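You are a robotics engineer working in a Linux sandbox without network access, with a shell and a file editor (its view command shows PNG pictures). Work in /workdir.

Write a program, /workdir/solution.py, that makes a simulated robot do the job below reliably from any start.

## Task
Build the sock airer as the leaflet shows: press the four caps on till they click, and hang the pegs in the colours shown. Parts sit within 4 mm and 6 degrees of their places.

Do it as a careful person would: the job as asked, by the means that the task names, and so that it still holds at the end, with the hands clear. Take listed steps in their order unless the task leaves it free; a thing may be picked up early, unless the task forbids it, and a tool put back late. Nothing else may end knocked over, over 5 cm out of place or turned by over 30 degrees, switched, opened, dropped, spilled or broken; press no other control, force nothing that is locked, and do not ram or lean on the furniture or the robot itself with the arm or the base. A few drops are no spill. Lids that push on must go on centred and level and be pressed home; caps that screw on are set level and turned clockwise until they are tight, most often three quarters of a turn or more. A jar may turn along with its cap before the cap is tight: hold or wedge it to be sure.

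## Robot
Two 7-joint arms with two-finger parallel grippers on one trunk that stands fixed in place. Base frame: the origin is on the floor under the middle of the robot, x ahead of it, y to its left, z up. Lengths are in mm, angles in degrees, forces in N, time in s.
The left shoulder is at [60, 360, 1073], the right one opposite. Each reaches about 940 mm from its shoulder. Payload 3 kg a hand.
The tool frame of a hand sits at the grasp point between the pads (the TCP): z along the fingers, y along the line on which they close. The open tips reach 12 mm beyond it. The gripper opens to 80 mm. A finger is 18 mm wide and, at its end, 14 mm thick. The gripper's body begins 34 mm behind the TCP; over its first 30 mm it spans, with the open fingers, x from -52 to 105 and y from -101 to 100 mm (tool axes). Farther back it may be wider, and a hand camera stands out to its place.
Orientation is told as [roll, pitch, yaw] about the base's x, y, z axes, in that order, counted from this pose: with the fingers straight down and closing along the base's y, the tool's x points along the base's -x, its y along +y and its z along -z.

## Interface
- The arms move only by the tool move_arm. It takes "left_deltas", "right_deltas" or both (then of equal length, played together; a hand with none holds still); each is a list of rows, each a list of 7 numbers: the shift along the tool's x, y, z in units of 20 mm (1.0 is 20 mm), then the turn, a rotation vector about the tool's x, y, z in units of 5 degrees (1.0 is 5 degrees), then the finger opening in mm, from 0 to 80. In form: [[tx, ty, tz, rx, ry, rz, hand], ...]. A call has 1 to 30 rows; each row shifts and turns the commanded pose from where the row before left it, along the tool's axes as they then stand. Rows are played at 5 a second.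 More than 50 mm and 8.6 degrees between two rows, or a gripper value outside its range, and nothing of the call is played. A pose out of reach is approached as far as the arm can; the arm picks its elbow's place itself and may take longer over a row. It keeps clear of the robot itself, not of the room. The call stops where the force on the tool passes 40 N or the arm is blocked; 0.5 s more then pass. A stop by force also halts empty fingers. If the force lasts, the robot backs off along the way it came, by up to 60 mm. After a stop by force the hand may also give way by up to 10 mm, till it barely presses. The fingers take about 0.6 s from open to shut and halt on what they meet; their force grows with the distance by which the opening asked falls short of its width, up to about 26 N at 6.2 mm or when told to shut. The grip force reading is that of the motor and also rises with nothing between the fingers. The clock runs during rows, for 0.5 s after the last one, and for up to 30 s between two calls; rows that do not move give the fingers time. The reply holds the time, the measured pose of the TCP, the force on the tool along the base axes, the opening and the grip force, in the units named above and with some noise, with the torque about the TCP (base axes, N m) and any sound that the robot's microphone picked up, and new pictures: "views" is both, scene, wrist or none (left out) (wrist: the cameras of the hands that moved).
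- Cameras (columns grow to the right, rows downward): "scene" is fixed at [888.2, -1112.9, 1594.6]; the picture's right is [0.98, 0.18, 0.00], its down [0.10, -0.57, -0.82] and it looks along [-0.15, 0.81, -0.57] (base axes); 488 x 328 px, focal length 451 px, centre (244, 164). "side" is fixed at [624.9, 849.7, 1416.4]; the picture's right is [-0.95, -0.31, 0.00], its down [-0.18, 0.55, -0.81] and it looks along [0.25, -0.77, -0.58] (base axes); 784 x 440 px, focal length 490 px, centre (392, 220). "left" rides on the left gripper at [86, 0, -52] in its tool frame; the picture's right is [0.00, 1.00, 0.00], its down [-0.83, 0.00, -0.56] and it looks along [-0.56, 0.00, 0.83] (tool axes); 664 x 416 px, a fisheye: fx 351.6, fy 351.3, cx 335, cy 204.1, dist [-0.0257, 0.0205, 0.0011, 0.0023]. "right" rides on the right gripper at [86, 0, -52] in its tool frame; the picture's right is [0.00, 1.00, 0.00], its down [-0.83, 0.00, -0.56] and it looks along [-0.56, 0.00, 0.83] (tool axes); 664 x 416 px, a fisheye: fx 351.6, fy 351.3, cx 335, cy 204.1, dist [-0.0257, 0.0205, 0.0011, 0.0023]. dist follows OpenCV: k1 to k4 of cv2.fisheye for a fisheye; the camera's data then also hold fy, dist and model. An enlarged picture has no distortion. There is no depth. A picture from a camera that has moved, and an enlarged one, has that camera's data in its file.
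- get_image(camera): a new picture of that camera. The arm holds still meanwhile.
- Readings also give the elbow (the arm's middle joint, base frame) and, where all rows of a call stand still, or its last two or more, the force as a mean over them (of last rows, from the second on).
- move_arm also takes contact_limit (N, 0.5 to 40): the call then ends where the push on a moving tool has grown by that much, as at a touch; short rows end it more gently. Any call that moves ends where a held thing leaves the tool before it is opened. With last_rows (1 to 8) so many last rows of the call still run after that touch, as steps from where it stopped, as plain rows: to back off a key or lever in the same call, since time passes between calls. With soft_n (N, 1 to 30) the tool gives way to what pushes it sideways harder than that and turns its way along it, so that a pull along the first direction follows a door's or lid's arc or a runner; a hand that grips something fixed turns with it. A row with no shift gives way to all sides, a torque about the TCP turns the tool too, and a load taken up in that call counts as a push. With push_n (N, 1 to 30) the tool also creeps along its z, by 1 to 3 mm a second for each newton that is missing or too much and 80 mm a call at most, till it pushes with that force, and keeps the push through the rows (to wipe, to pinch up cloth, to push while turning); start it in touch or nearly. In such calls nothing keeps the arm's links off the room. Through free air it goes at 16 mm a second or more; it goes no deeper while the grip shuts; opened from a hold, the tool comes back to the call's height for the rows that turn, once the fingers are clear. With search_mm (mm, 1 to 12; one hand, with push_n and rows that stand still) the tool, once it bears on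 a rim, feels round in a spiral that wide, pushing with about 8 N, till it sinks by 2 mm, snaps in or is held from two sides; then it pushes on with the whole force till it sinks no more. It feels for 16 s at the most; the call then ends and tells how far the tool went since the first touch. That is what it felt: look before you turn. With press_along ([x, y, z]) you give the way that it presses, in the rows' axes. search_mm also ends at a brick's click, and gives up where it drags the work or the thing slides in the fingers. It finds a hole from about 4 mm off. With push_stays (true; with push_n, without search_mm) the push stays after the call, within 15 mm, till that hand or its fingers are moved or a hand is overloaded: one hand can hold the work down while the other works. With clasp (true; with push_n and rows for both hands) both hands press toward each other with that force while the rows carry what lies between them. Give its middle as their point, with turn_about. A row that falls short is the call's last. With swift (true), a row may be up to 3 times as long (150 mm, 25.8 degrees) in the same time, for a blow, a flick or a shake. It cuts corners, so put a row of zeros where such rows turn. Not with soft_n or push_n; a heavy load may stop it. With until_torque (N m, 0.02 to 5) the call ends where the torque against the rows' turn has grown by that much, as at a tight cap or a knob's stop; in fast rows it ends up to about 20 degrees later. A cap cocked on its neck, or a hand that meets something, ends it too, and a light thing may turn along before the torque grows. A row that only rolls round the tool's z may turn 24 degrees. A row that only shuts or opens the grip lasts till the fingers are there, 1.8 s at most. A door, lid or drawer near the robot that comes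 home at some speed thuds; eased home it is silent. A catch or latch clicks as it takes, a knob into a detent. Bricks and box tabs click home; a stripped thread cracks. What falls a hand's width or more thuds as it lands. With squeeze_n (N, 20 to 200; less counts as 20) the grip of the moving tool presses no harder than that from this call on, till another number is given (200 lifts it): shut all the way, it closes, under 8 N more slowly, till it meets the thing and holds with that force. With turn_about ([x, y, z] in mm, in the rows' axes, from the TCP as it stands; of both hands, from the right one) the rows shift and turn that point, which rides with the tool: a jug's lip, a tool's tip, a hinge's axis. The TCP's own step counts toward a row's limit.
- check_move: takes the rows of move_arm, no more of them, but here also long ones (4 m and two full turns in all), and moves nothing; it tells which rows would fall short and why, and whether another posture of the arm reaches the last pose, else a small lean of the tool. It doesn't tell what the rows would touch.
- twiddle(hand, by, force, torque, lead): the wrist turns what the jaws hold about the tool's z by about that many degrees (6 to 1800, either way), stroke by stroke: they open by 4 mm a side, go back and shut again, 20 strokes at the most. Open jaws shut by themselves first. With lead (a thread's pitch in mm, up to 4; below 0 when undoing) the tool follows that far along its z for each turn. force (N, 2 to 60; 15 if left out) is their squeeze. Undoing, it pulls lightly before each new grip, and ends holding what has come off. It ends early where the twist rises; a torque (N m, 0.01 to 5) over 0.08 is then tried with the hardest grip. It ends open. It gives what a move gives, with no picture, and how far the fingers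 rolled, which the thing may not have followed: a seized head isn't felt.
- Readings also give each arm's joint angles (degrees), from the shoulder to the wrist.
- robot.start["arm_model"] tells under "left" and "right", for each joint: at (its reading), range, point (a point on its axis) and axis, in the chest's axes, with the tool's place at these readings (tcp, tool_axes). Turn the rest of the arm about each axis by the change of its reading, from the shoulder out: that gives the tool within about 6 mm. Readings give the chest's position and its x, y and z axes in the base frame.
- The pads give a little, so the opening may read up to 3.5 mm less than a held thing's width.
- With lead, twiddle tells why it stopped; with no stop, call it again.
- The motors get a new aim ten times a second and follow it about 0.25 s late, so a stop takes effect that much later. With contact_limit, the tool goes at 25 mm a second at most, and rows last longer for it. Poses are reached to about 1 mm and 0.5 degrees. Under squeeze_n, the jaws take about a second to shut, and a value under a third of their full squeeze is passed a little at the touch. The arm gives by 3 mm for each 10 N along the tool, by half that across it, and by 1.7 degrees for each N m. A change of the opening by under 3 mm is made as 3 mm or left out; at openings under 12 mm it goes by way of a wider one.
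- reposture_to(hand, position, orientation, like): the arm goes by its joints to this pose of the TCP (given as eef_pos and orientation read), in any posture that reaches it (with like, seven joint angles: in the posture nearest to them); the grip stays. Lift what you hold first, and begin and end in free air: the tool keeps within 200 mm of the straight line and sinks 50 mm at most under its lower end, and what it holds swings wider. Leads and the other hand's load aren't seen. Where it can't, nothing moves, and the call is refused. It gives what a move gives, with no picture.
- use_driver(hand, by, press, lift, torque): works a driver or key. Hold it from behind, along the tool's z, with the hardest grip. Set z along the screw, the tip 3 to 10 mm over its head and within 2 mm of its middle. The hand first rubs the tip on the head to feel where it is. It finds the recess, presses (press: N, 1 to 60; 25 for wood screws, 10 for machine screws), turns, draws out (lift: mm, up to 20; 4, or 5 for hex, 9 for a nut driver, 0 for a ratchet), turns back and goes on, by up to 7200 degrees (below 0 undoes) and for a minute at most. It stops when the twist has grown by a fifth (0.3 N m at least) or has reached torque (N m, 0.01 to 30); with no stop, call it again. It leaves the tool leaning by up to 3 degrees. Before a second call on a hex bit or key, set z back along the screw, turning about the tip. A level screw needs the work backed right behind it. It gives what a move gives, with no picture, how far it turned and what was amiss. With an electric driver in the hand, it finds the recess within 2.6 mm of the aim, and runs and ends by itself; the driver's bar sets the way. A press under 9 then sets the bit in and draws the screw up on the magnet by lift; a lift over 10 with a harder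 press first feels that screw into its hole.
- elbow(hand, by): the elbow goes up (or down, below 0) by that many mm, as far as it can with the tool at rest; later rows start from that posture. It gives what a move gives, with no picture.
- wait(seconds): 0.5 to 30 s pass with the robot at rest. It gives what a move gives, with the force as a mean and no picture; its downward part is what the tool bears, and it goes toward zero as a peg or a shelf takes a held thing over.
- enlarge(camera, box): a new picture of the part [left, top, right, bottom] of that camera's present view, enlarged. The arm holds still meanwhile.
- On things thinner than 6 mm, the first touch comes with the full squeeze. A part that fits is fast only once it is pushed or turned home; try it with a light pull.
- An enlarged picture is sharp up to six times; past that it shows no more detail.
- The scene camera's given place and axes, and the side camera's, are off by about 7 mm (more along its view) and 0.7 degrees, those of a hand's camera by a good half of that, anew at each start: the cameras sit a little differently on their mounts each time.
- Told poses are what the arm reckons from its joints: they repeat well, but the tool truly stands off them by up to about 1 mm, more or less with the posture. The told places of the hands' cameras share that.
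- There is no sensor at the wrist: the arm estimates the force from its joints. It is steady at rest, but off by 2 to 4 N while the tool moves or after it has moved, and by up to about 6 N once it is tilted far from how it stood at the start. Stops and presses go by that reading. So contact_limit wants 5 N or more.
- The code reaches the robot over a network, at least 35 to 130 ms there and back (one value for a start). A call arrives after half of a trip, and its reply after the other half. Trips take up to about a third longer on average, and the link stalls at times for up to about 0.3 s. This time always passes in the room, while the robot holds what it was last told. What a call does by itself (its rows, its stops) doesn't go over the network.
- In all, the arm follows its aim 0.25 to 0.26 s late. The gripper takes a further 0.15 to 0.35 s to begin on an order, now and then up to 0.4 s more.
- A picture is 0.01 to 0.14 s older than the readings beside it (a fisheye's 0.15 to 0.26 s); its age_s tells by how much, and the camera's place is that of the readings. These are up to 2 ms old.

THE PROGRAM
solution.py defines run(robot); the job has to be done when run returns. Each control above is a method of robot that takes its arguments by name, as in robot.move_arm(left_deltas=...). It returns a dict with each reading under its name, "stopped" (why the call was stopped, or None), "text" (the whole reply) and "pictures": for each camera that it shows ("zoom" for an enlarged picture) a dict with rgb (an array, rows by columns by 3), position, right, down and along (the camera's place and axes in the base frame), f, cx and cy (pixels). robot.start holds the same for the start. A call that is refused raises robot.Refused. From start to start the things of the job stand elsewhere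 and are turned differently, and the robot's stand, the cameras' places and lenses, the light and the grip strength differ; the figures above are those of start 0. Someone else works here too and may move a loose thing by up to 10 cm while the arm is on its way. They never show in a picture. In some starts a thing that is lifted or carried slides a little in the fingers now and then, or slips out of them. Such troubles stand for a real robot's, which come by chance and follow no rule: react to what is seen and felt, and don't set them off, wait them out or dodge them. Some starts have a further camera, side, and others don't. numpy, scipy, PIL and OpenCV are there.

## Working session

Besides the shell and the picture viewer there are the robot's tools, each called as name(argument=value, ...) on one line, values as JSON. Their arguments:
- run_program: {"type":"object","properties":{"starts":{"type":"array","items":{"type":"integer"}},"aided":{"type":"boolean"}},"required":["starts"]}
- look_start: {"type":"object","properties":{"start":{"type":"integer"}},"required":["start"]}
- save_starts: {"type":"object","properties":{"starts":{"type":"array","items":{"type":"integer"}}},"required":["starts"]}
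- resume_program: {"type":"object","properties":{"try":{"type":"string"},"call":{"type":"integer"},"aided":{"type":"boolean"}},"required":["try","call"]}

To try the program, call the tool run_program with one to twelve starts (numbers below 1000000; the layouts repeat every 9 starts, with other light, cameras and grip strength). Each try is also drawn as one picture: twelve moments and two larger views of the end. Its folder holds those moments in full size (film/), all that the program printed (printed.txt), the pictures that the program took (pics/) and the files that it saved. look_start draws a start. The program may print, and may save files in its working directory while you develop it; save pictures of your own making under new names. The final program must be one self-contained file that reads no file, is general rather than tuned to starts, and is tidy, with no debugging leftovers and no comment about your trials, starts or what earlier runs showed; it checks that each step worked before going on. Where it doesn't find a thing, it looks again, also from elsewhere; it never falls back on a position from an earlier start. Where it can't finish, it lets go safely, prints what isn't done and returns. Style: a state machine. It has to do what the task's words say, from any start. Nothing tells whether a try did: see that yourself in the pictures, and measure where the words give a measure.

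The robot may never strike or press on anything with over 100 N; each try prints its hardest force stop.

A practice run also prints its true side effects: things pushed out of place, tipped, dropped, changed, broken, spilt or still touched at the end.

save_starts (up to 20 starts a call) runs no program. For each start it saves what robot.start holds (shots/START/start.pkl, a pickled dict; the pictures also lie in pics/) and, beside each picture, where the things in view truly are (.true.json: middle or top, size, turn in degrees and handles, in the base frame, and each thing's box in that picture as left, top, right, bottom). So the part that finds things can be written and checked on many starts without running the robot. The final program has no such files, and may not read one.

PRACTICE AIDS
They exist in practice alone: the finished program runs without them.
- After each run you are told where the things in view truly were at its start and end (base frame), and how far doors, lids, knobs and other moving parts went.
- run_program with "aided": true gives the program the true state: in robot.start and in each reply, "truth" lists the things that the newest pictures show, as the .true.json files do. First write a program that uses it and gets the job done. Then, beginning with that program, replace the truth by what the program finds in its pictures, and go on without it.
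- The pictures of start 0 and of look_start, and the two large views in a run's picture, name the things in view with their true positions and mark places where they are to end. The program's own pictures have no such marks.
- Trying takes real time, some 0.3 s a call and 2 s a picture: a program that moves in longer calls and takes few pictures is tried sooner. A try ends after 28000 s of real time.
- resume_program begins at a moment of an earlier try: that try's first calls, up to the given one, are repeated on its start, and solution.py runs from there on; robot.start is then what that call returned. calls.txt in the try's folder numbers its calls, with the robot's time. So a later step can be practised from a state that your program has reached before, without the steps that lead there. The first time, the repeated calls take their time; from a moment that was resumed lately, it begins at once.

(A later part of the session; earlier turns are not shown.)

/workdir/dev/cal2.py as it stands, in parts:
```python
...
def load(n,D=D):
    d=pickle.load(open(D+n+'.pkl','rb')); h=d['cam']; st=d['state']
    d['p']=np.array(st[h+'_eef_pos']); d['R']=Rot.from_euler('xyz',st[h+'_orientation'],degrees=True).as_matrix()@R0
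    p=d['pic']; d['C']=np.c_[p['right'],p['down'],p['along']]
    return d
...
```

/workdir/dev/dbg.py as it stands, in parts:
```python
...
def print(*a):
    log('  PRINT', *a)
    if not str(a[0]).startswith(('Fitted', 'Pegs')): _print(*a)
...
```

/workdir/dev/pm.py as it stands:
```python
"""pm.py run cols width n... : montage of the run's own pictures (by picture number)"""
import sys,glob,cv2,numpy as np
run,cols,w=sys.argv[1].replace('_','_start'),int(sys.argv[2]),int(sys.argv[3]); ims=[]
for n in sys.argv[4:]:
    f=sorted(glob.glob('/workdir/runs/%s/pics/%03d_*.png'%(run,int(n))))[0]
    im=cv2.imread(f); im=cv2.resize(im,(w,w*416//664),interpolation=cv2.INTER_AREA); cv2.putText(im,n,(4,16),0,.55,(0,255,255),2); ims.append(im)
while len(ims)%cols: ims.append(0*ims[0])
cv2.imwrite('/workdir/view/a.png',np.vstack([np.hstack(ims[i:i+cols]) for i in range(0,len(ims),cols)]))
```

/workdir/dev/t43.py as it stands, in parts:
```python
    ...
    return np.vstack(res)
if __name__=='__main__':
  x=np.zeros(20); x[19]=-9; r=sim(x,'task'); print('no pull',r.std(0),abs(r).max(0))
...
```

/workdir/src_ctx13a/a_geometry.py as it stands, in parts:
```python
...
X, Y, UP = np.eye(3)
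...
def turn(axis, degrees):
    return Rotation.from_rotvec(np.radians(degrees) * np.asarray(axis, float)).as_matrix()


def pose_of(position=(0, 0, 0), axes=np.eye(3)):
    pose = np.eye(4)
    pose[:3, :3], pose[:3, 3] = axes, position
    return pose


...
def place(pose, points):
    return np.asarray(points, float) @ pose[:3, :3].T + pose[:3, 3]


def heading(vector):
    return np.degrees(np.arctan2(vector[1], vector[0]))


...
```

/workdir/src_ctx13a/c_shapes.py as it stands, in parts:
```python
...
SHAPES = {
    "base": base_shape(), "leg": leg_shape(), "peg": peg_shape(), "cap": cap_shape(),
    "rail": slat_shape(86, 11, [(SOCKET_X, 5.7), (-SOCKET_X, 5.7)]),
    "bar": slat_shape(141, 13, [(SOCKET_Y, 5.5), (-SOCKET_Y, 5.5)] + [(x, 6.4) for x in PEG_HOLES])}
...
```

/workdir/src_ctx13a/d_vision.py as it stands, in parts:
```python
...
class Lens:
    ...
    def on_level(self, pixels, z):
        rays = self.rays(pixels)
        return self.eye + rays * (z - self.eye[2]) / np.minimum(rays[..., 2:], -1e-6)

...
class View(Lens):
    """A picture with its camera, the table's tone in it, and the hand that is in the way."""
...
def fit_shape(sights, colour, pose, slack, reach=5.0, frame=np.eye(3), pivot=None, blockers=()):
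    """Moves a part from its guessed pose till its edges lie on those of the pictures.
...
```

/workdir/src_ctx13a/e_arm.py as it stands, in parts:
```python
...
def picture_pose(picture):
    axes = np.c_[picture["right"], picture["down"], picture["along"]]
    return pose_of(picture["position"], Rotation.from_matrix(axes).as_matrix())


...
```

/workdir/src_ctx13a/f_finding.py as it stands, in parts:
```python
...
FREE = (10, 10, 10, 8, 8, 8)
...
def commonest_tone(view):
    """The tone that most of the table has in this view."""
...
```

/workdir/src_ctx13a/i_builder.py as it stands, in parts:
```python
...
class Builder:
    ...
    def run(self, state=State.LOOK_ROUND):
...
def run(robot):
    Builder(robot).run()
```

```bash
cd /workdir; cat src/d_vision.py src/e_arm.py
```

```text
# --------------------------------------------------------------------------
# Pictures, and fitting shapes to their edges
# --------------------------------------------------------------------------

def tones(rgb):
    """log(R/G), log(B/G) and log brightness: shade changes only the last."""
    logs = np.log(np.maximum(rgb, 0) + 2)
    return np.stack([logs[..., 0] - logs[..., 1], logs[..., 2] - logs[..., 1], logs[..., 1]], -1)


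def likeness(tone, colour):
    """Near 1 where the tone (less the table's) has that colour, near 0 elsewhere."""
    red, blue, spread = COLOURS[colour]
    off = np.hypot(tone[..., 0] - red, tone[..., 1] - blue) / spread
    return 1 / (1 + off ** 4)


class Lens:
    """Maps points to pixels for a camera at a pose (x right, y down, z ahead)."""

    def __init__(self, picture, pose):
        self.pose, self.eye = pose, pose[:3, 3]
        self.size = np.array(picture["rgb"].shape[1::-1])
        self.focus = np.array([picture["f"], picture.get("fy", picture["f"])])
        self.centre = np.array([picture["cx"], picture["cy"]]) - 0.5
        self.bend = picture["dist"] if picture.get("model") == "fisheye" else None

    def depth(self, points):
        return (points - self.eye) @ self.pose[:3, 2]

    def pixels(self, points):
        local = (np.asarray(points, float) - self.eye) @ self.pose[:3, :3]
        if self.bend is None:
            return self.centre + self.focus * local[..., :2] / np.maximum(local[..., 2:], 1.0)
        side = np.linalg.norm(local[..., :2], axis=-1, keepdims=True) + 1e-9
        angle = np.minimum(np.arctan2(side, local[..., 2:]), 1.5)
        angle = angle * (1 + sum(k * angle ** (2 * i + 2) for i, k in enumerate(self.bend)))
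        return self.centre + self.focus * local[..., :2] * angle / side

    def rays(self, pixels):
        flat = (np.asarray(pixels, float) - self.centre) / self.focus
        if self.bend is not None:
            bent = np.linalg.norm(flat, axis=-1, keepdims=True) + 1e-9
            angle = bent
            for _ in range(6):
                angle = bent / (1 + sum(k * angle ** (2 * i + 2) for i, k in enumerate(self.bend)))
            flat = flat * np.tan(angle) / bent
        return unit(np.concatenate([flat, np.ones_like(flat[..., :1])], -1) @ self.pose[:3, :3].T)

    def on_level(self, pixels, z):
        rays = self.rays(pixels)
        return self.eye + rays * (z - self.eye[2]) / np.minimum(rays[..., 2:], -1e-6)

    def frames(self, pixels, margin=0.0):
        return np.all((pixels >= margin) & (pixels <= self.size - 1 - margin), axis=-1)


class View(Lens):
    """A picture with its camera, the table's tone in it, and the hand that is in the way."""

    def __init__(self, picture, pose, table_tone, hand=()):
        super().__init__(picture, pose)
        self.rgb = picture["rgb"].astype(np.float32)
        self.table_tone, self.hand = table_tone, list(hand)

    def sample(self, pixels, image=None):
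        pixels = np.asarray(pixels, np.float32)
        rows = pixels.reshape(len(pixels), -1, 2)
        image = self.rgb if image is None else image
        values = cv2.remap(image, rows[..., 0], rows[..., 1], cv2.INTER_LINEAR, borderMode=cv2.BORDER_REPLICATE)
        return values.reshape(pixels.shape[:-1] + image.shape[2:])

    def tone_image(self, blur=1.0):
        return tones(cv2.GaussianBlur(self.rgb, (0, 0), blur)) - self.table_tone.astype(np.float32)


@dataclass
class Fit:
    pose: np.ndarray
    support: float = 0.0     # the share of the visible edge points that lie on an edge
    seen: int = 0            # how many edge points were visible
    firm: tuple = (0,) * 6   # for each shift and turn, the support among the points that fix it

    def good(self, support=0.55, seen=25):
        return self.support >= support and self.seen >= seen


def outline(view, shape, pose, spacing=4.0):
    """Points of the shape on its outline in this view, and the outward ways in the picture."""
    hulls, points, normals = [], [np.zeros((0, 3))], [np.zeros((0, 2))]
    for solid in shape.solids:
        world = place(pose, solid)
        if view.depth(world).min() < 8:
            continue
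        pixels = view.pixels(world)
        order = cv2.convexHull(pixels.astype(np.float32), returnPoints=False)[:, 0]
        if len(order) < 3:
            continue
        loop = np.r_[order, order[:1]]
        steps = np.diff(pixels[loop], axis=0)
        lengths = np.linalg.norm(steps, axis=1) + 1e-9
        run = np.r_[0, np.cumsum(lengths)]
        at = np.arange(spacing / 2, run[-1], max(spacing, run[-1] / 250))
        index = np.searchsorted(run, at) - 1
        share = ((at - run[index]) / lengths[index])[:, None]
        points.append(solid[loop[index]] * (1 - share) + solid[loop[index + 1]] * share)
        out = unit(steps)[:, ::-1] * (1, -1)
        out *= np.sign(np.sum(out * (pixels[order] - pixels[order].mean(0)), axis=1, keepdims=True))
        normals.append(out[index])
        hulls.append((out, np.sum(out * pixels[order], axis=1)))
    points, normals = np.vstack(points), np.vstack(normals)
    beyond = view.pixels(place(pose, points)) + 1.5 * normals
    free = np.ones(len(points), bool)
    for out, limits in hulls:
        free &= np.any(beyond @ out.T > limits, axis=1)
    return points[free], normals[free]


def edge_points(view, shape, pose, blockers):
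    """The shape's visible edge points, their outward ways, and which of them are creases."""
    points, normals = outline(view, shape, pose)
    creases = shape.creases
    at = place(pose, creases[:, :3])
    facing = np.sum(unit(view.eye - at) * (creases[:, 6:] @ pose[:3, :3].T), axis=1) > 0.2
    creases, at = creases[facing], at[facing]
    tangents = np.cross(creases[:, 3:6], creases[:, 6:]) @ pose[:3, :3].T
    across = unit(view.pixels(at + 0.1 * tangents) - view.pixels(at))[:, ::-1] * (1, -1)
    outward = view.pixels(at + 0.1 * creases[:, 3:6] @ pose[:3, :3].T) - view.pixels(at)
    across *= np.sign(np.sum(across * outward, axis=1, keepdims=True))
    is_crease = np.r_[np.zeros(len(points), bool), np.ones(len(creases), bool)]
    points, normals = np.vstack([points, creases[:, :3]]), np.vstack([normals, across])
    world = place(pose, points)
    visible = view.frames(view.pixels(world), 6) & (view.depth(world) > 8)
    visible[visible] = ~blockers.hide(view.eye, world[visible], 1.0)
    return points[visible], normals[visible], is_crease[visible]


def edge_candidates(view, pixels, normals, is_crease, colour, reach):
    """Along each normal: the places of edges, and how well each suits the part's edge."""
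    steps = np.arange(-reach - 6, reach + 7)
    line = pixels[:, None] + steps[:, None] * normals[:, None]
    tangents = (normals[:, ::-1] * (1, -1))[:, None]
    profile = np.mean([view.sample(line + s * tangents) for s in (-2.4, -1.2, 0, 1.2, 2.4)], axis=0)
    smooth = cv2.GaussianBlur(profile, (7, 1), 1.0)
    slope = np.linalg.norm(np.gradient(smooth, axis=1), axis=2)
    means = tones(cv2.blur(profile, (3, 1))) - view.table_tone
    inside, outside = np.roll(means, 3, axis=1), np.roll(means, -3, axis=1)
    darker = np.clip((inside[..., 2] - outside[..., 2]) / 0.3, 0, 1)
    contrast = np.clip(np.linalg.norm(inside - outside, axis=2) / 0.25, 0, 1)
    if colour is None:
        suits = darker
    else:
        own, other = likeness(inside, colour), likeness(outside, colour)
        change = np.clip(own - other, 0, 1)
        suits = np.where(is_crease[:, None], own * np.maximum(darker, 0.6 * change),
                         np.maximum(change * contrast, 0.3 * own * contrast))
    left, right = np.roll(slope, 1, axis=1), np.roll(slope, -1, axis=1)
    peak = (slope >= left) & (slope > right) & (np.abs(steps) <= reach) & view.frames(line, 3)
    strongest = cv2.dilate(slope, np.ones((1, 9), np.uint8))
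    suits = suits * peak * (slope / (strongest + 1e-6)) ** 2 * slope / (slope + 0.02 * smooth.mean(2) + 0.3)
    return steps + 0.5 * (left - right) / np.minimum(left - 2 * slope + right, -1e-6) * peak, suits


def fit_shape(sights, colour, pose, slack, reach=5.0, frame=np.eye(3), pivot=None, blockers=()):
    """Moves a part from its guessed pose till its edges lie on those of the pictures.

    sights are pairs of a view and a shape; slack says how far the part may shift along
    and turn about the axes of frame; reach is how far an edge is sought.
    """
    pivot = place(pose, sights[0][1].centre) if pivot is None else pivot
    slack = np.asarray(slack, float)

    def moved(change):
        axes = Rotation.from_rotvec(frame @ np.radians(change[3:] * slack[3:])).as_matrix()
        return pose_of(pivot + frame @ (change[:3] * slack[:3]) - axes @ pivot, axes) @ pose

    change, result = np.zeros(6), Fit(pose)
    for span in np.geomspace(reach, 0.7, 7):
        now, rows = moved(change), []
        nudged = [moved(change + 1e-3 * e) for e in np.eye(6)]
        for view, shape in sights:
            points, normals, is_crease = edge_points(view, shape, now, Boxes(view.hand + list(blockers)))
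            if not len(points):
                continue
            pixels = view.pixels(place(now, points))
            scale = view.focus[0] / view.depth(place(now, points))
            window = np.maximum(span * scale, 2.5)
            places, suits = edge_candidates(view, pixels, normals, is_crease, colour, int(min(window.max(), 90)))
            best = np.argmax(suits * np.exp(-(places / window[:, None]) ** 2), axis=1)
            pick = np.arange(len(points)), best
            slopes = [np.sum((view.pixels(place(p, points)) - pixels) * normals, axis=1) * 1e3 for p in nudged]
            unit_error = np.maximum(0.25 * span * scale, 0.6)
            rows.append(np.c_[np.c_[np.array(slopes).T, places[pick]] / unit_error[:, None], suits[pick]])
        if sum(len(r) for r in rows) < 8:
            return Fit(pose)
        rows = np.vstack(rows)
        slopes, offsets, suits = rows[:, :6], rows[:, 6], rows[:, 7]
        step = np.zeros(6)
        for width in (4.0, 2.0, 1.5, 1.0, 1.0):
            weights = suits / (1 + ((offsets - slopes @ step) / width) ** 2) ** 2
            step = np.linalg.solve((slopes.T * weights) @ slopes + np.eye(6), (slopes.T * weights) @ offsets - change)
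        change = change + step
        hits = (np.abs(offsets - slopes @ step) < 2.2) & (suits > 0.08)
        telling = slopes ** 4 + 1e-9
        result = Fit(moved(change), hits.mean(), len(hits), hits @ telling / telling.sum(0))
    return result


def coverage(view, shape, pose, colour, blockers=()):
    """How much more of the part's colour lies just within its outline than just beyond it."""
    points, normals, is_crease = edge_points(view, shape, pose, Boxes(view.hand + list(blockers)))
    world, normals = place(pose, points[~is_crease]), normals[~is_crease]
    if len(world) < 5:
        return 0.0
    pixels, step = view.pixels(world), normals * (view.focus[0] / view.depth(world))[:, None]
    inside, outside = (likeness(tones(np.mean([view.sample(pixels + mm * step) for mm in band], axis=0))
                                - view.table_tone, colour) for band in ((-3, -4, -5), (3, 4, 5)))
    return float(np.mean(np.maximum(inside - outside, 0)))

# --------------------------------------------------------------------------
# Driving an arm
# --------------------------------------------------------------------------

ROW_SHIFT, ROW_TURN, MOST_ROWS = 42.0, 8.0, 30
IN_HAND = (4, 0.4, 4, 0.7, 6, 0.7)      # the freedom of a held part, in the tool's axes
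SLIDES = sorted(grid((0, -6, 6), (0, 6), (0, -8, 8, -18, 18)), key=np.linalg.norm)
FACING_CAMERA = turn(Y, -59)            # axes in the tool's frame whose z runs from the camera to the TCP


def between(start, end, share):
    change = Rotation.from_matrix(start[:3, :3].T @ end[:3, :3]).as_rotvec()
    return pose_of(start[:3, 3] + share * (end[:3, 3] - start[:3, 3]),
                   start[:3, :3] @ Rotation.from_rotvec(share * change).as_matrix())


def paced(path, step, turning=ROW_TURN):
    """Cuts a path into rows of at most that step, which start and end gently."""
    spans = [max(shift / step, angle / turning, 1e-6) for shift, angle in map(apart, path, path[1:])]
    run = np.r_[0, np.cumsum(spans)]
    speeds = np.ones(max(1, int(np.ceil(run[-1]))))
    if step > 15:
        speeds = np.r_[0.5, speeds[1:], 0.6, 0.25]
    poses = []
    for at in np.cumsum(speeds) / speeds.sum() * run[-1]:
        k = min(np.searchsorted(run, at), len(spans)) - 1
        poses.append(between(path[k], path[k + 1], (at - run[k]) / spans[k]))
    return poses


def picture_pose(picture):
    axes = np.c_[picture["right"], picture["down"], picture["along"]]
    return pose_of(picture["position"], Rotation.from_matrix(axes).as_matrix())


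def swung_to_tip(view, colour, pose, jaws):
    """Swings a held peg about the line of the jaws till its tip lies where its colour ends.

    Also tells whether the tip shows beside the head; None if it ought to, and does not.
    """
    head = place(pose, (PEG_NECK + PEG_LENGTH) / 2 * UP)
    tip = pose[:3, 3] + 2.5 * unit(np.cross(pose[:3, 2], jaws)) + np.outer(np.linspace(-4, 4, 9), jaws)
    swings = np.linspace(-30, 30, 241)
    tips = np.array([head + (tip - head) @ turn(jaws, swing).T for swing in swings])
    beside = np.cross(head - view.eye, unit(tips[:, 4] - view.eye)) @ jaws
    coloured = likeness(view.sample(view.pixels(tips), view.tone_image(0.7)), colour).max(1)
    end = np.argmax(np.cumsum(np.where(beside > 0, coloured, 1) - PEG_FADE[colour]))
    if beside[end] < 13.5:
        return pose, False if beside[swings == 0] < 16 else None
    swing = swings[end] * min(1, abs(swings[end]) / 4)       # a slight swing is mostly blur
    return pose_of(head, turn(jaws, swing)) @ pose_of(-head) @ pose, True


class Arm:
    """One arm with its hand and the camera on it."""

    def __init__(self, robot, name):
        self.robot, self.name, self.side = robot, name, 1 if name == "left" else -1
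        chest = pose_of(robot.start["chest position"], np.array(robot.start["chest axes"]).T)
        self.kinematics = Kinematics(robot.start["arm_model"][name], chest, -self.side)
        self.clicked = self.popped = False
        self.read(robot.start)
        self.asked = self.opening
        picture = robot.start["pictures"].get(name) or self.snap()
        self.mount = inverse(self.pose) @ picture_pose(picture)         # the camera, as told
        self.mount_error, self.calibrated = np.eye(4), False
        self.table_tone = np.zeros(3)
        self.load, self.hold, self.span = None, None, 0.0               # a held part, its place and width in the hand

    @property
    def parking(self):
        return pose_of((430, self.side * 480, 1080), hand_axes(0))

    @property
    def parked(self):
        return apart(self.pose, self.parking)[0] < 30

    @property
    def held(self):
        return place(self.hold, self.load.shape.skin) if self.load else None

    def read(self, reply):
        name = self.name
        axes = Rotation.from_euler("xyz", reply[name + "_orientation"], degrees=True).as_matrix()
        self.pose = pose_of(reply[name + "_eef_pos"], axes @ FINGERS_DOWN)
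        self.joints = np.array(reply[name + "_joint angles"], float)
        self.opening = reply[name + "_grip_width"]
        heard = str(reply.get("heard"))
        self.clicked |= "click" in heard or "snap" in heard
        self.popped |= "pop" in heard
        return reply

    def follow(self, path, step=ROW_SHIFT, rest=0, opening=None, turning=ROW_TURN, **options):
        """Plays a path from the present pose, then sets the fingers and rests; gives the last reply."""
        poses = [self.pose] + paced([self.pose] + list(path), step, turning)
        rows = []
        for before, after in zip(poses, poses[1:]):
            change = inverse(before) @ after
            turning = Rotation.from_matrix(change[:3, :3]).as_rotvec(degrees=True)
            rows.append([*change[:3, 3] / 20, *turning / 5, self.still_row()[6]])
        self.asked = self.asked if opening is None else opening
        return self.play(rows + [self.still_row()] * rest, **options)

    def still_row(self):
        return [0.0] * 6 + [float(np.clip(self.asked, 0, 80))]

    def play(self, rows, **options):
        for chunk in np.array_split(np.array(rows), -(-len(rows) // MOST_ROWS)):
            reply = self.read(self.robot.move_arm(**{self.name + "_deltas": chunk.tolist()}, **options))
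            if reply["stopped"]:
                break
        if self.load:
            self.load.pose = self.pose @ self.hold
        return reply

    def go(self, *path, step=ROW_SHIFT, rest=0, opening=None):
        """A move through free air, which has to arrive."""
        stopped = self.follow(path, step, rest, opening)["stopped"]
        self.check_load()
        shift, angle = apart(self.pose, path[-1])
        if stopped or shift > 20 or angle > 5:
            raise Trouble(f"the {self.name} arm did not arrive: {stopped or 'out of reach'}")

    def swivel(self, postures):
        """Swings the elbow through these postures, with the tool staying where it is."""
        angles = Rotation.from_matrix(self.pose[:3, :3] @ FINGERS_DOWN).as_euler("xyz", degrees=True)
        here = dict(hand=self.name, position=self.pose[:3, 3].tolist(), orientation=angles.tolist())
        with suppress(self.robot.Refused):
            for posture in postures:
                self.read(self.robot.reposture_to(**here, like=posture.tolist()))

    def settle(self, pose, tolerance=0.5):
        for _ in range(3):
            shift, angle = apart(self.pose, pose)
            if shift < tolerance and angle < tolerance:
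                break
            self.go(pose, step=10)

    def feel(self, pose, limit=8.0, step=5.0):
        """Moves slowly till there or till something pushes back; gives the reply."""
        reply = self.follow([pose], step, contact_limit=limit)
        self.check_load()
        return reply

    def thread(self, way, limit):
        """Feels along a winding way, on from its nearest pose; tells whether it got to the end."""
        nearest = np.argmin([np.dot(apart(self.pose, pose), (1, 3)) for pose in way])
        self.follow(way[nearest:], step=5, turning=2, contact_limit=limit)
        return apart(self.pose, way[-1])[0] < 4

    def press(self, limits):
        """Presses straight down, harder each time, till something clicks."""
        for limit in limits:
            if not self.clicked:
                self.feel(raised(self.pose, -40), limit, step=1.5)

    def grip(self, opening, rest=1):
        self.asked = opening
        return self.play([self.still_row()] * rest)

    def holds(self, width):
        return width - 4.5 < self.opening < width + 1.5

    def still_holds(self):
        return self.opening > 0.4 * self.span

    def check_load(self):
        if self.load and not self.still_holds():
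            raise Trouble(f"the {self.load.kind} has slipped from the {self.name} hand")

    def snap(self):
        return self.robot.get_image(camera=self.name)["pictures"][self.name]

    def view_of(self, picture):
        told = pose_of(place(self.pose, self.mount[:3, 3]), picture_pose(picture)[:3, :3])
        camera = self.pose @ self.mount_error @ inverse(self.pose) @ told
        return View(picture, camera, self.table_tone, placed_boxes(self.pose, hand_boxes(self.opening)))

    def look(self):
        view = self.view_of(self.snap())
        self.check_load()
        return view

    def enlarge(self, corners):
        reply = self.robot.enlarge(camera=self.name, box=[int(v) for v in corners])
        return self.view_of(reply["pictures"]["zoom"])

    def calibrate(self):
        """Finds how the camera really sits, from pictures of the fingers at two openings."""
        sights = []
        for opening in (30, 80):
            self.grip(opening, rest=3)
            sights.append((View(self.snap(), self.mount, np.zeros(3)), finger_shape(self.opening)))
        frame, eye = self.mount[:3, :3], self.mount[:3, 3]
        fits = [fit_shape(sights, None, pose_of(frame @ guess), (2.5, 2.5, 4, 0.25, 0.25, 0.25), 3, frame, eye)
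                for guess in grid((0, -3, 3), (0, -3, 3), (0, -5, 5))]
        best = max(fits, key=lambda fit: fit.support)
        self.calibrated = best.good(0.6)
        if self.calibrated:
            self.mount_error = inverse(best.pose)

    def fit_load(self, view, guess, blockers):
        load, axes, tcp = self.load, self.pose[:3, :3], self.pose[:3, 3]
        if load.kind != "peg":
            return fit_shape([(view, load.shape)], load.colour, guess, IN_HAND, 4, axes, tcp, blockers)
        # A peg points away from the camera, so its edges tell little of its swing and its distance.
        swung, shows = swung_to_tip(view, load.colour, guess, axes[:, 1])
        if shows is None:
            return Fit(guess)
        slack = (4, 0.4, 0.05 if shows else 4, 0.7, 0.01, 0.7)
        fit = fit_shape([(view, load.shape)], load.colour, swung, slack, 4, axes @ FACING_CAMERA, tcp, blockers)
        return replace(fit, pose=swung_to_tip(view, load.colour, fit.pose, axes[:, 1])[0])

    def find_load(self, view, blockers):
        """Sees how the held part really sits between the fingers; small slides are the likelier."""
        load, found = self.load, []
        for dx, dz, swing in SLIDES:
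            fit = self.fit_load(view, self.pose @ pose_of((dx, 0, dz), turn(Y, swing)) @ self.hold, blockers)
            shift, angle = apart(fit.pose @ inverse(self.hold), self.pose)
            found.append((fit.support * fit.good(0) - min(0.03 * shift + 0.015 * angle, 0.2), fit))
            if found[-1][0] > 0.8:
                break
        _, best = max(found, key=lambda item: item[0])
        if load.kind == "leg" and best.firm[0] < 0.2:       # its foot does not show: it may have dropped into the socket
            fits = {by: self.fit_load(view, best.pose @ pose_of(-by * UP), blockers) for by in range(-24, 49, 6)}
            best = fits[max(fits, key=lambda by: fits[by].support + by / 1000)]
        if not best.good(0.45):
            load.askew = True
            raise Trouble(f"the {load.kind} sits badly in the {self.name} hand")
        load.pose, self.hold = best.pose, inverse(self.pose) @ best.pose
```

```bash
cd /workdir/dev; cat st.py; cat > t54.py <<'EOF'
from st import *
import json
def pv(run,n,tone=None):
    f=glob.glob('/workdir/runs/%s/pics/%03d_*.png'%(run.replace('_','_start'),n))[0]
    p=json.load(open(f[:-4]+'.json')); p['rgb']=cv2.imread(f)[...,::-1]
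    v=View(p,picture_pose(p),np.zeros(3)); v.table_tone=commonest_tone(v) if tone is None else tone
    return v
if __name__=='__main__':
    tone=pv('036_501',526).table_tone
    V=[pv('036_501',n,tone) for n in (497,499,524,554)]
    c=V[0].on_level(np.array([352,245.]),750); print(c)
    res=[]
    for yaw in range(0,360,30):
        for tilt in (-120,-135,-150):
            pose=pose_of(c,turn(UP,yaw)@turn(Y,tilt))@pose_of(-SHAPES['cap'].centre)
            f=fit_shape([(v,SHAPES['cap']) for v in V],'teal',pose,FREE,7)
            res.append((f.support,f.seen,place(f.pose,SHAPES['cap'].centre),np.degrees(np.arccos(f.pose[2,2])),heading(f.pose[:3,2])))
    for r in sorted(res,key=lambda r:-r[0])[:6]: print(r)
EOF
OMP_NUM_THREADS=1 python3 t54.py; python3 - <<'EOF'
import cv2,numpy as np
ims=[]
for n,(x,y) in ((497,(352,245)),(499,(342,245)),(524,(348,255)),(554,(335,245)),(576,(346,230))):
    import glob
    im=cv2.imread(glob.glob('/workdir/runs/036_start501/pics/%d_*.png'%n)[0]); ims.append(cv2.resize(im[y-55:y+55,x-55:x+55],None,fx=2.7,fy=2.7,interpolation=cv2.INTER_CUBIC)[::-1,::-1])
cv2.imwrite('/workdir/view/a.png',np.clip(np.hstack(ims)*1.6,0,255).astype(np.uint8))
EOF
```

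```text
"""offline access to dumped states"""
exec(open('/workdir/dev/ov.py').read().split("if __name__")[0])
import time
_s=open('/workdir/dev/dbg.py').read(); exec(_s[_s.index('def load_state'):_s.index('class Halt')])
exec(_s[_s.index('def FIXUP'):_s.index('def run(robot)')])
def state(r,n):
    B=load_state(pickle.load(open(rundir(r)+'/s%04d.pkl'%n,'rb'))); FIXUP(B); return B
def dsc(p): return '(%d,%d,%d) y%d l%d'%(*p[:3,3],heading(-p[:3,0]),np.degrees(np.arcsin(p[2,0])))
def plan(B,T):
    if not T: return None
    e=(B.scene.goal(T.job) if T.job else T.spot)@T.last_twist@T.grasp.pose
    return '%s %s %s -> %s %s m%d o%d/%d'%(T.arm.name,T.part.kind,dsc(T.pick),T.job.name if T.job else 'SPOT',dsc(e),T.mark,T.first_opening,T.last_opening)
[ 665.29 -344.21  750.  ]
(np.float64(0.4765625), 256, array([ 661.87, -343.92,  752.76]), np.float64(137.0195778719305), np.float64(107.82151231579017))
(np.float64(0.46484375), 256, array([ 661.63, -343.88,  753.36]), np.float64(136.4479852880465), np.float64(105.79033520446896))
(np.float64(0.46484375), 256, array([ 661.64, -343.89,  753.19]), np.float64(136.50427782112948), np.float64(106.2955868682458))
(np.float64(0.45703125), 256, array([ 661.73, -343.9 ,  753.07]), np.float64(136.9310831078104), np.float64(106.46225221866634))
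(np.float64(0.45703125), 256, array([ 661.87, -343.84,  752.77]), np.float64(136.5907205253114), np.float64(107.95661576237622))
(np.float64(0.44921875), 256, array([ 661.6 , -343.92,  753.32]), np.float64(136.44159696134673), np.float64(105.63412186499687))
```

View /workdir/view/a.png

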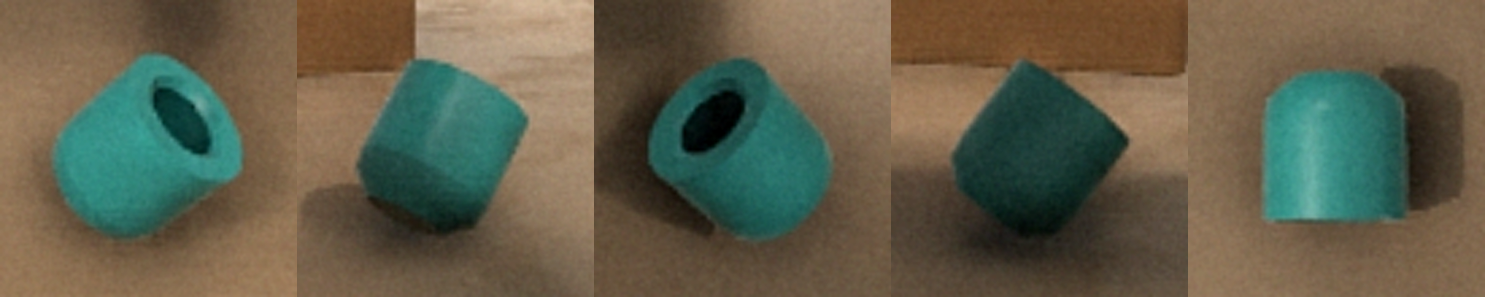

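```bash
cd /workdir/runs/036_start500; ls pics/*.png | sed 's/pics\///; s/.png//; s/_right/r/; s/_left/l/' | tr '\n' ' '; echo; ls ../036_start511/pics/*.png | sed 's/.*pics\///; s/.png//; s/_right/r/; s/_left/l/' | tail -40| tr '\n' ' '
```

```text
000l 000r 000_scene 000_side 005r 007r 008r 011r 016l 018l 019l 022l 024_zoom 029r 045r 062r 068r 072l 085l 087l 099l 101l 107l 109l 128l 130l 144l 146l 155l 157l 172l 174l 185l 187l 195l 202l 214l 216l 226l 228l 238l 240l 242l 244l 253l 259l 261l 264r 266r 269l 272l 276r 278r 280r 283r 285r 287r 290l 292l 296r 298r 300r 303r 305r 307r 310l 312l 316r 318r 320r 324r 326r 328r 331l 333l 337r 339r 341r 345r 347r 349r 352l 354l 358r 360r 362r 366r 368r 370r 373l 375l 379r 381r 383r 387l 389l 391l 399l 407l 410r 413r 415r 418l 420l 423r 425r 428r 444r 446r 449l 451l 454r 456r 458r 471r 479r 481r 483r 485r 493r 495r 504r 506r 508r 510r 521r 526r 528r 537r 539r 542r 550r 552r 555l 557l 560r 568r 570r 579r 581r 590r 599r 601r 612r 614r 621r 623r 629r 638r 640r 652r 660r 662r 672r 680r 682r 692r 700r 702r 709r 715r 717r 729r 737r 739r 747r 752r 754r 764r 772r 775r 787r 795r 797r 
392r 403r 409r 414r 422r 424r 426r 435r 438r 449r 454r 456r 466r 468r 475r 477r 487r 492r 494r 503r 509r 511r 513r 515r 518l 520l 524r 536r 541r 543r 553r 555r 563r 565r 576r 583r 585r 596r 601r 603r 
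```

View /workdir/runs/036_start500/film.png

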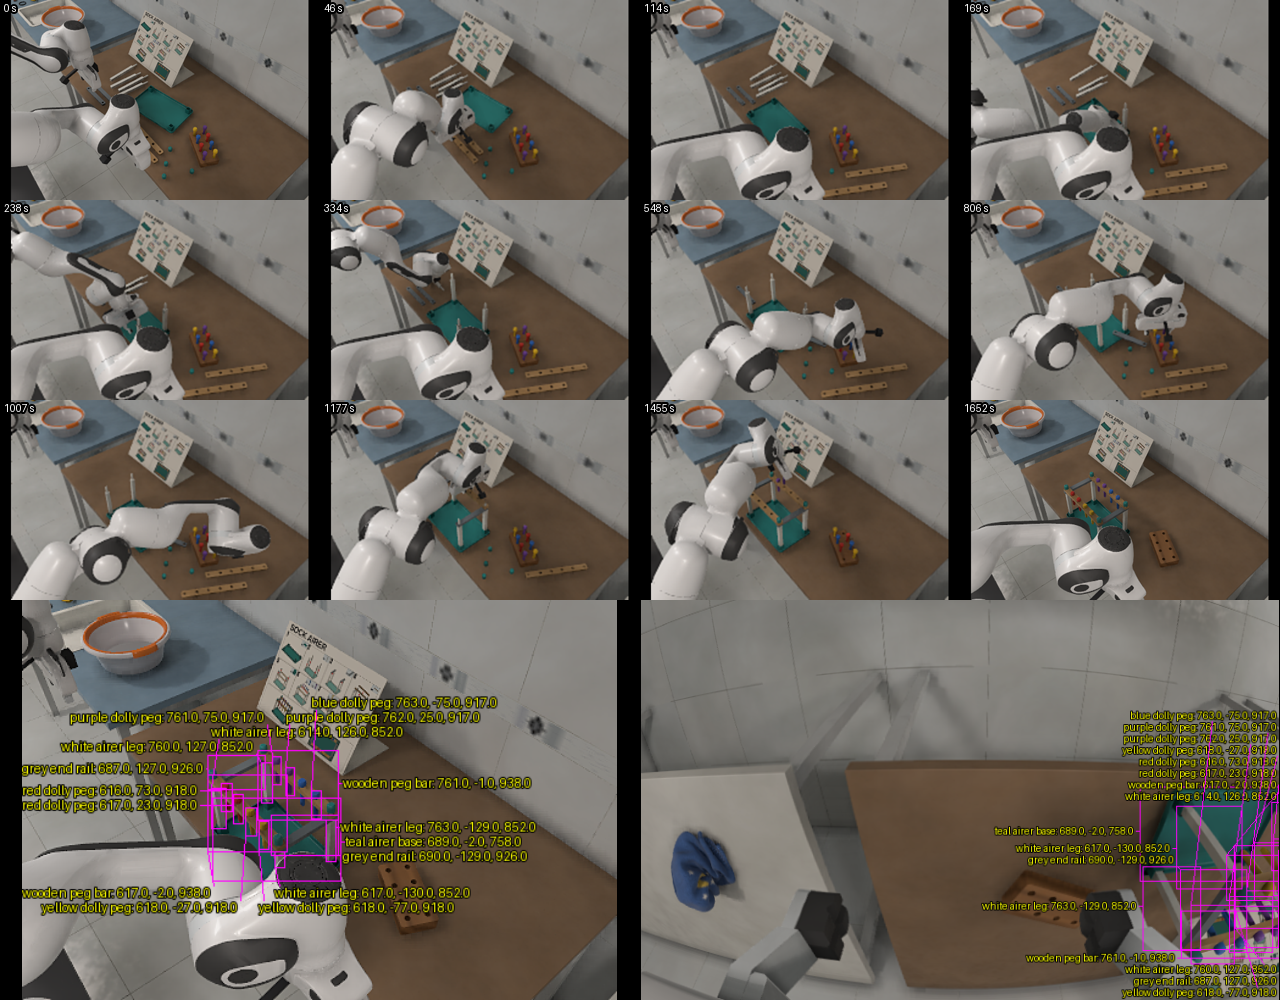

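```bash
cd /workdir/dev; python3 pm.py 036_500 3 500 244 253 259 261 264 266 276 278 280 283 303 324 345 366 387 410 423 425 428 542 550
```

```text
(no output)
```

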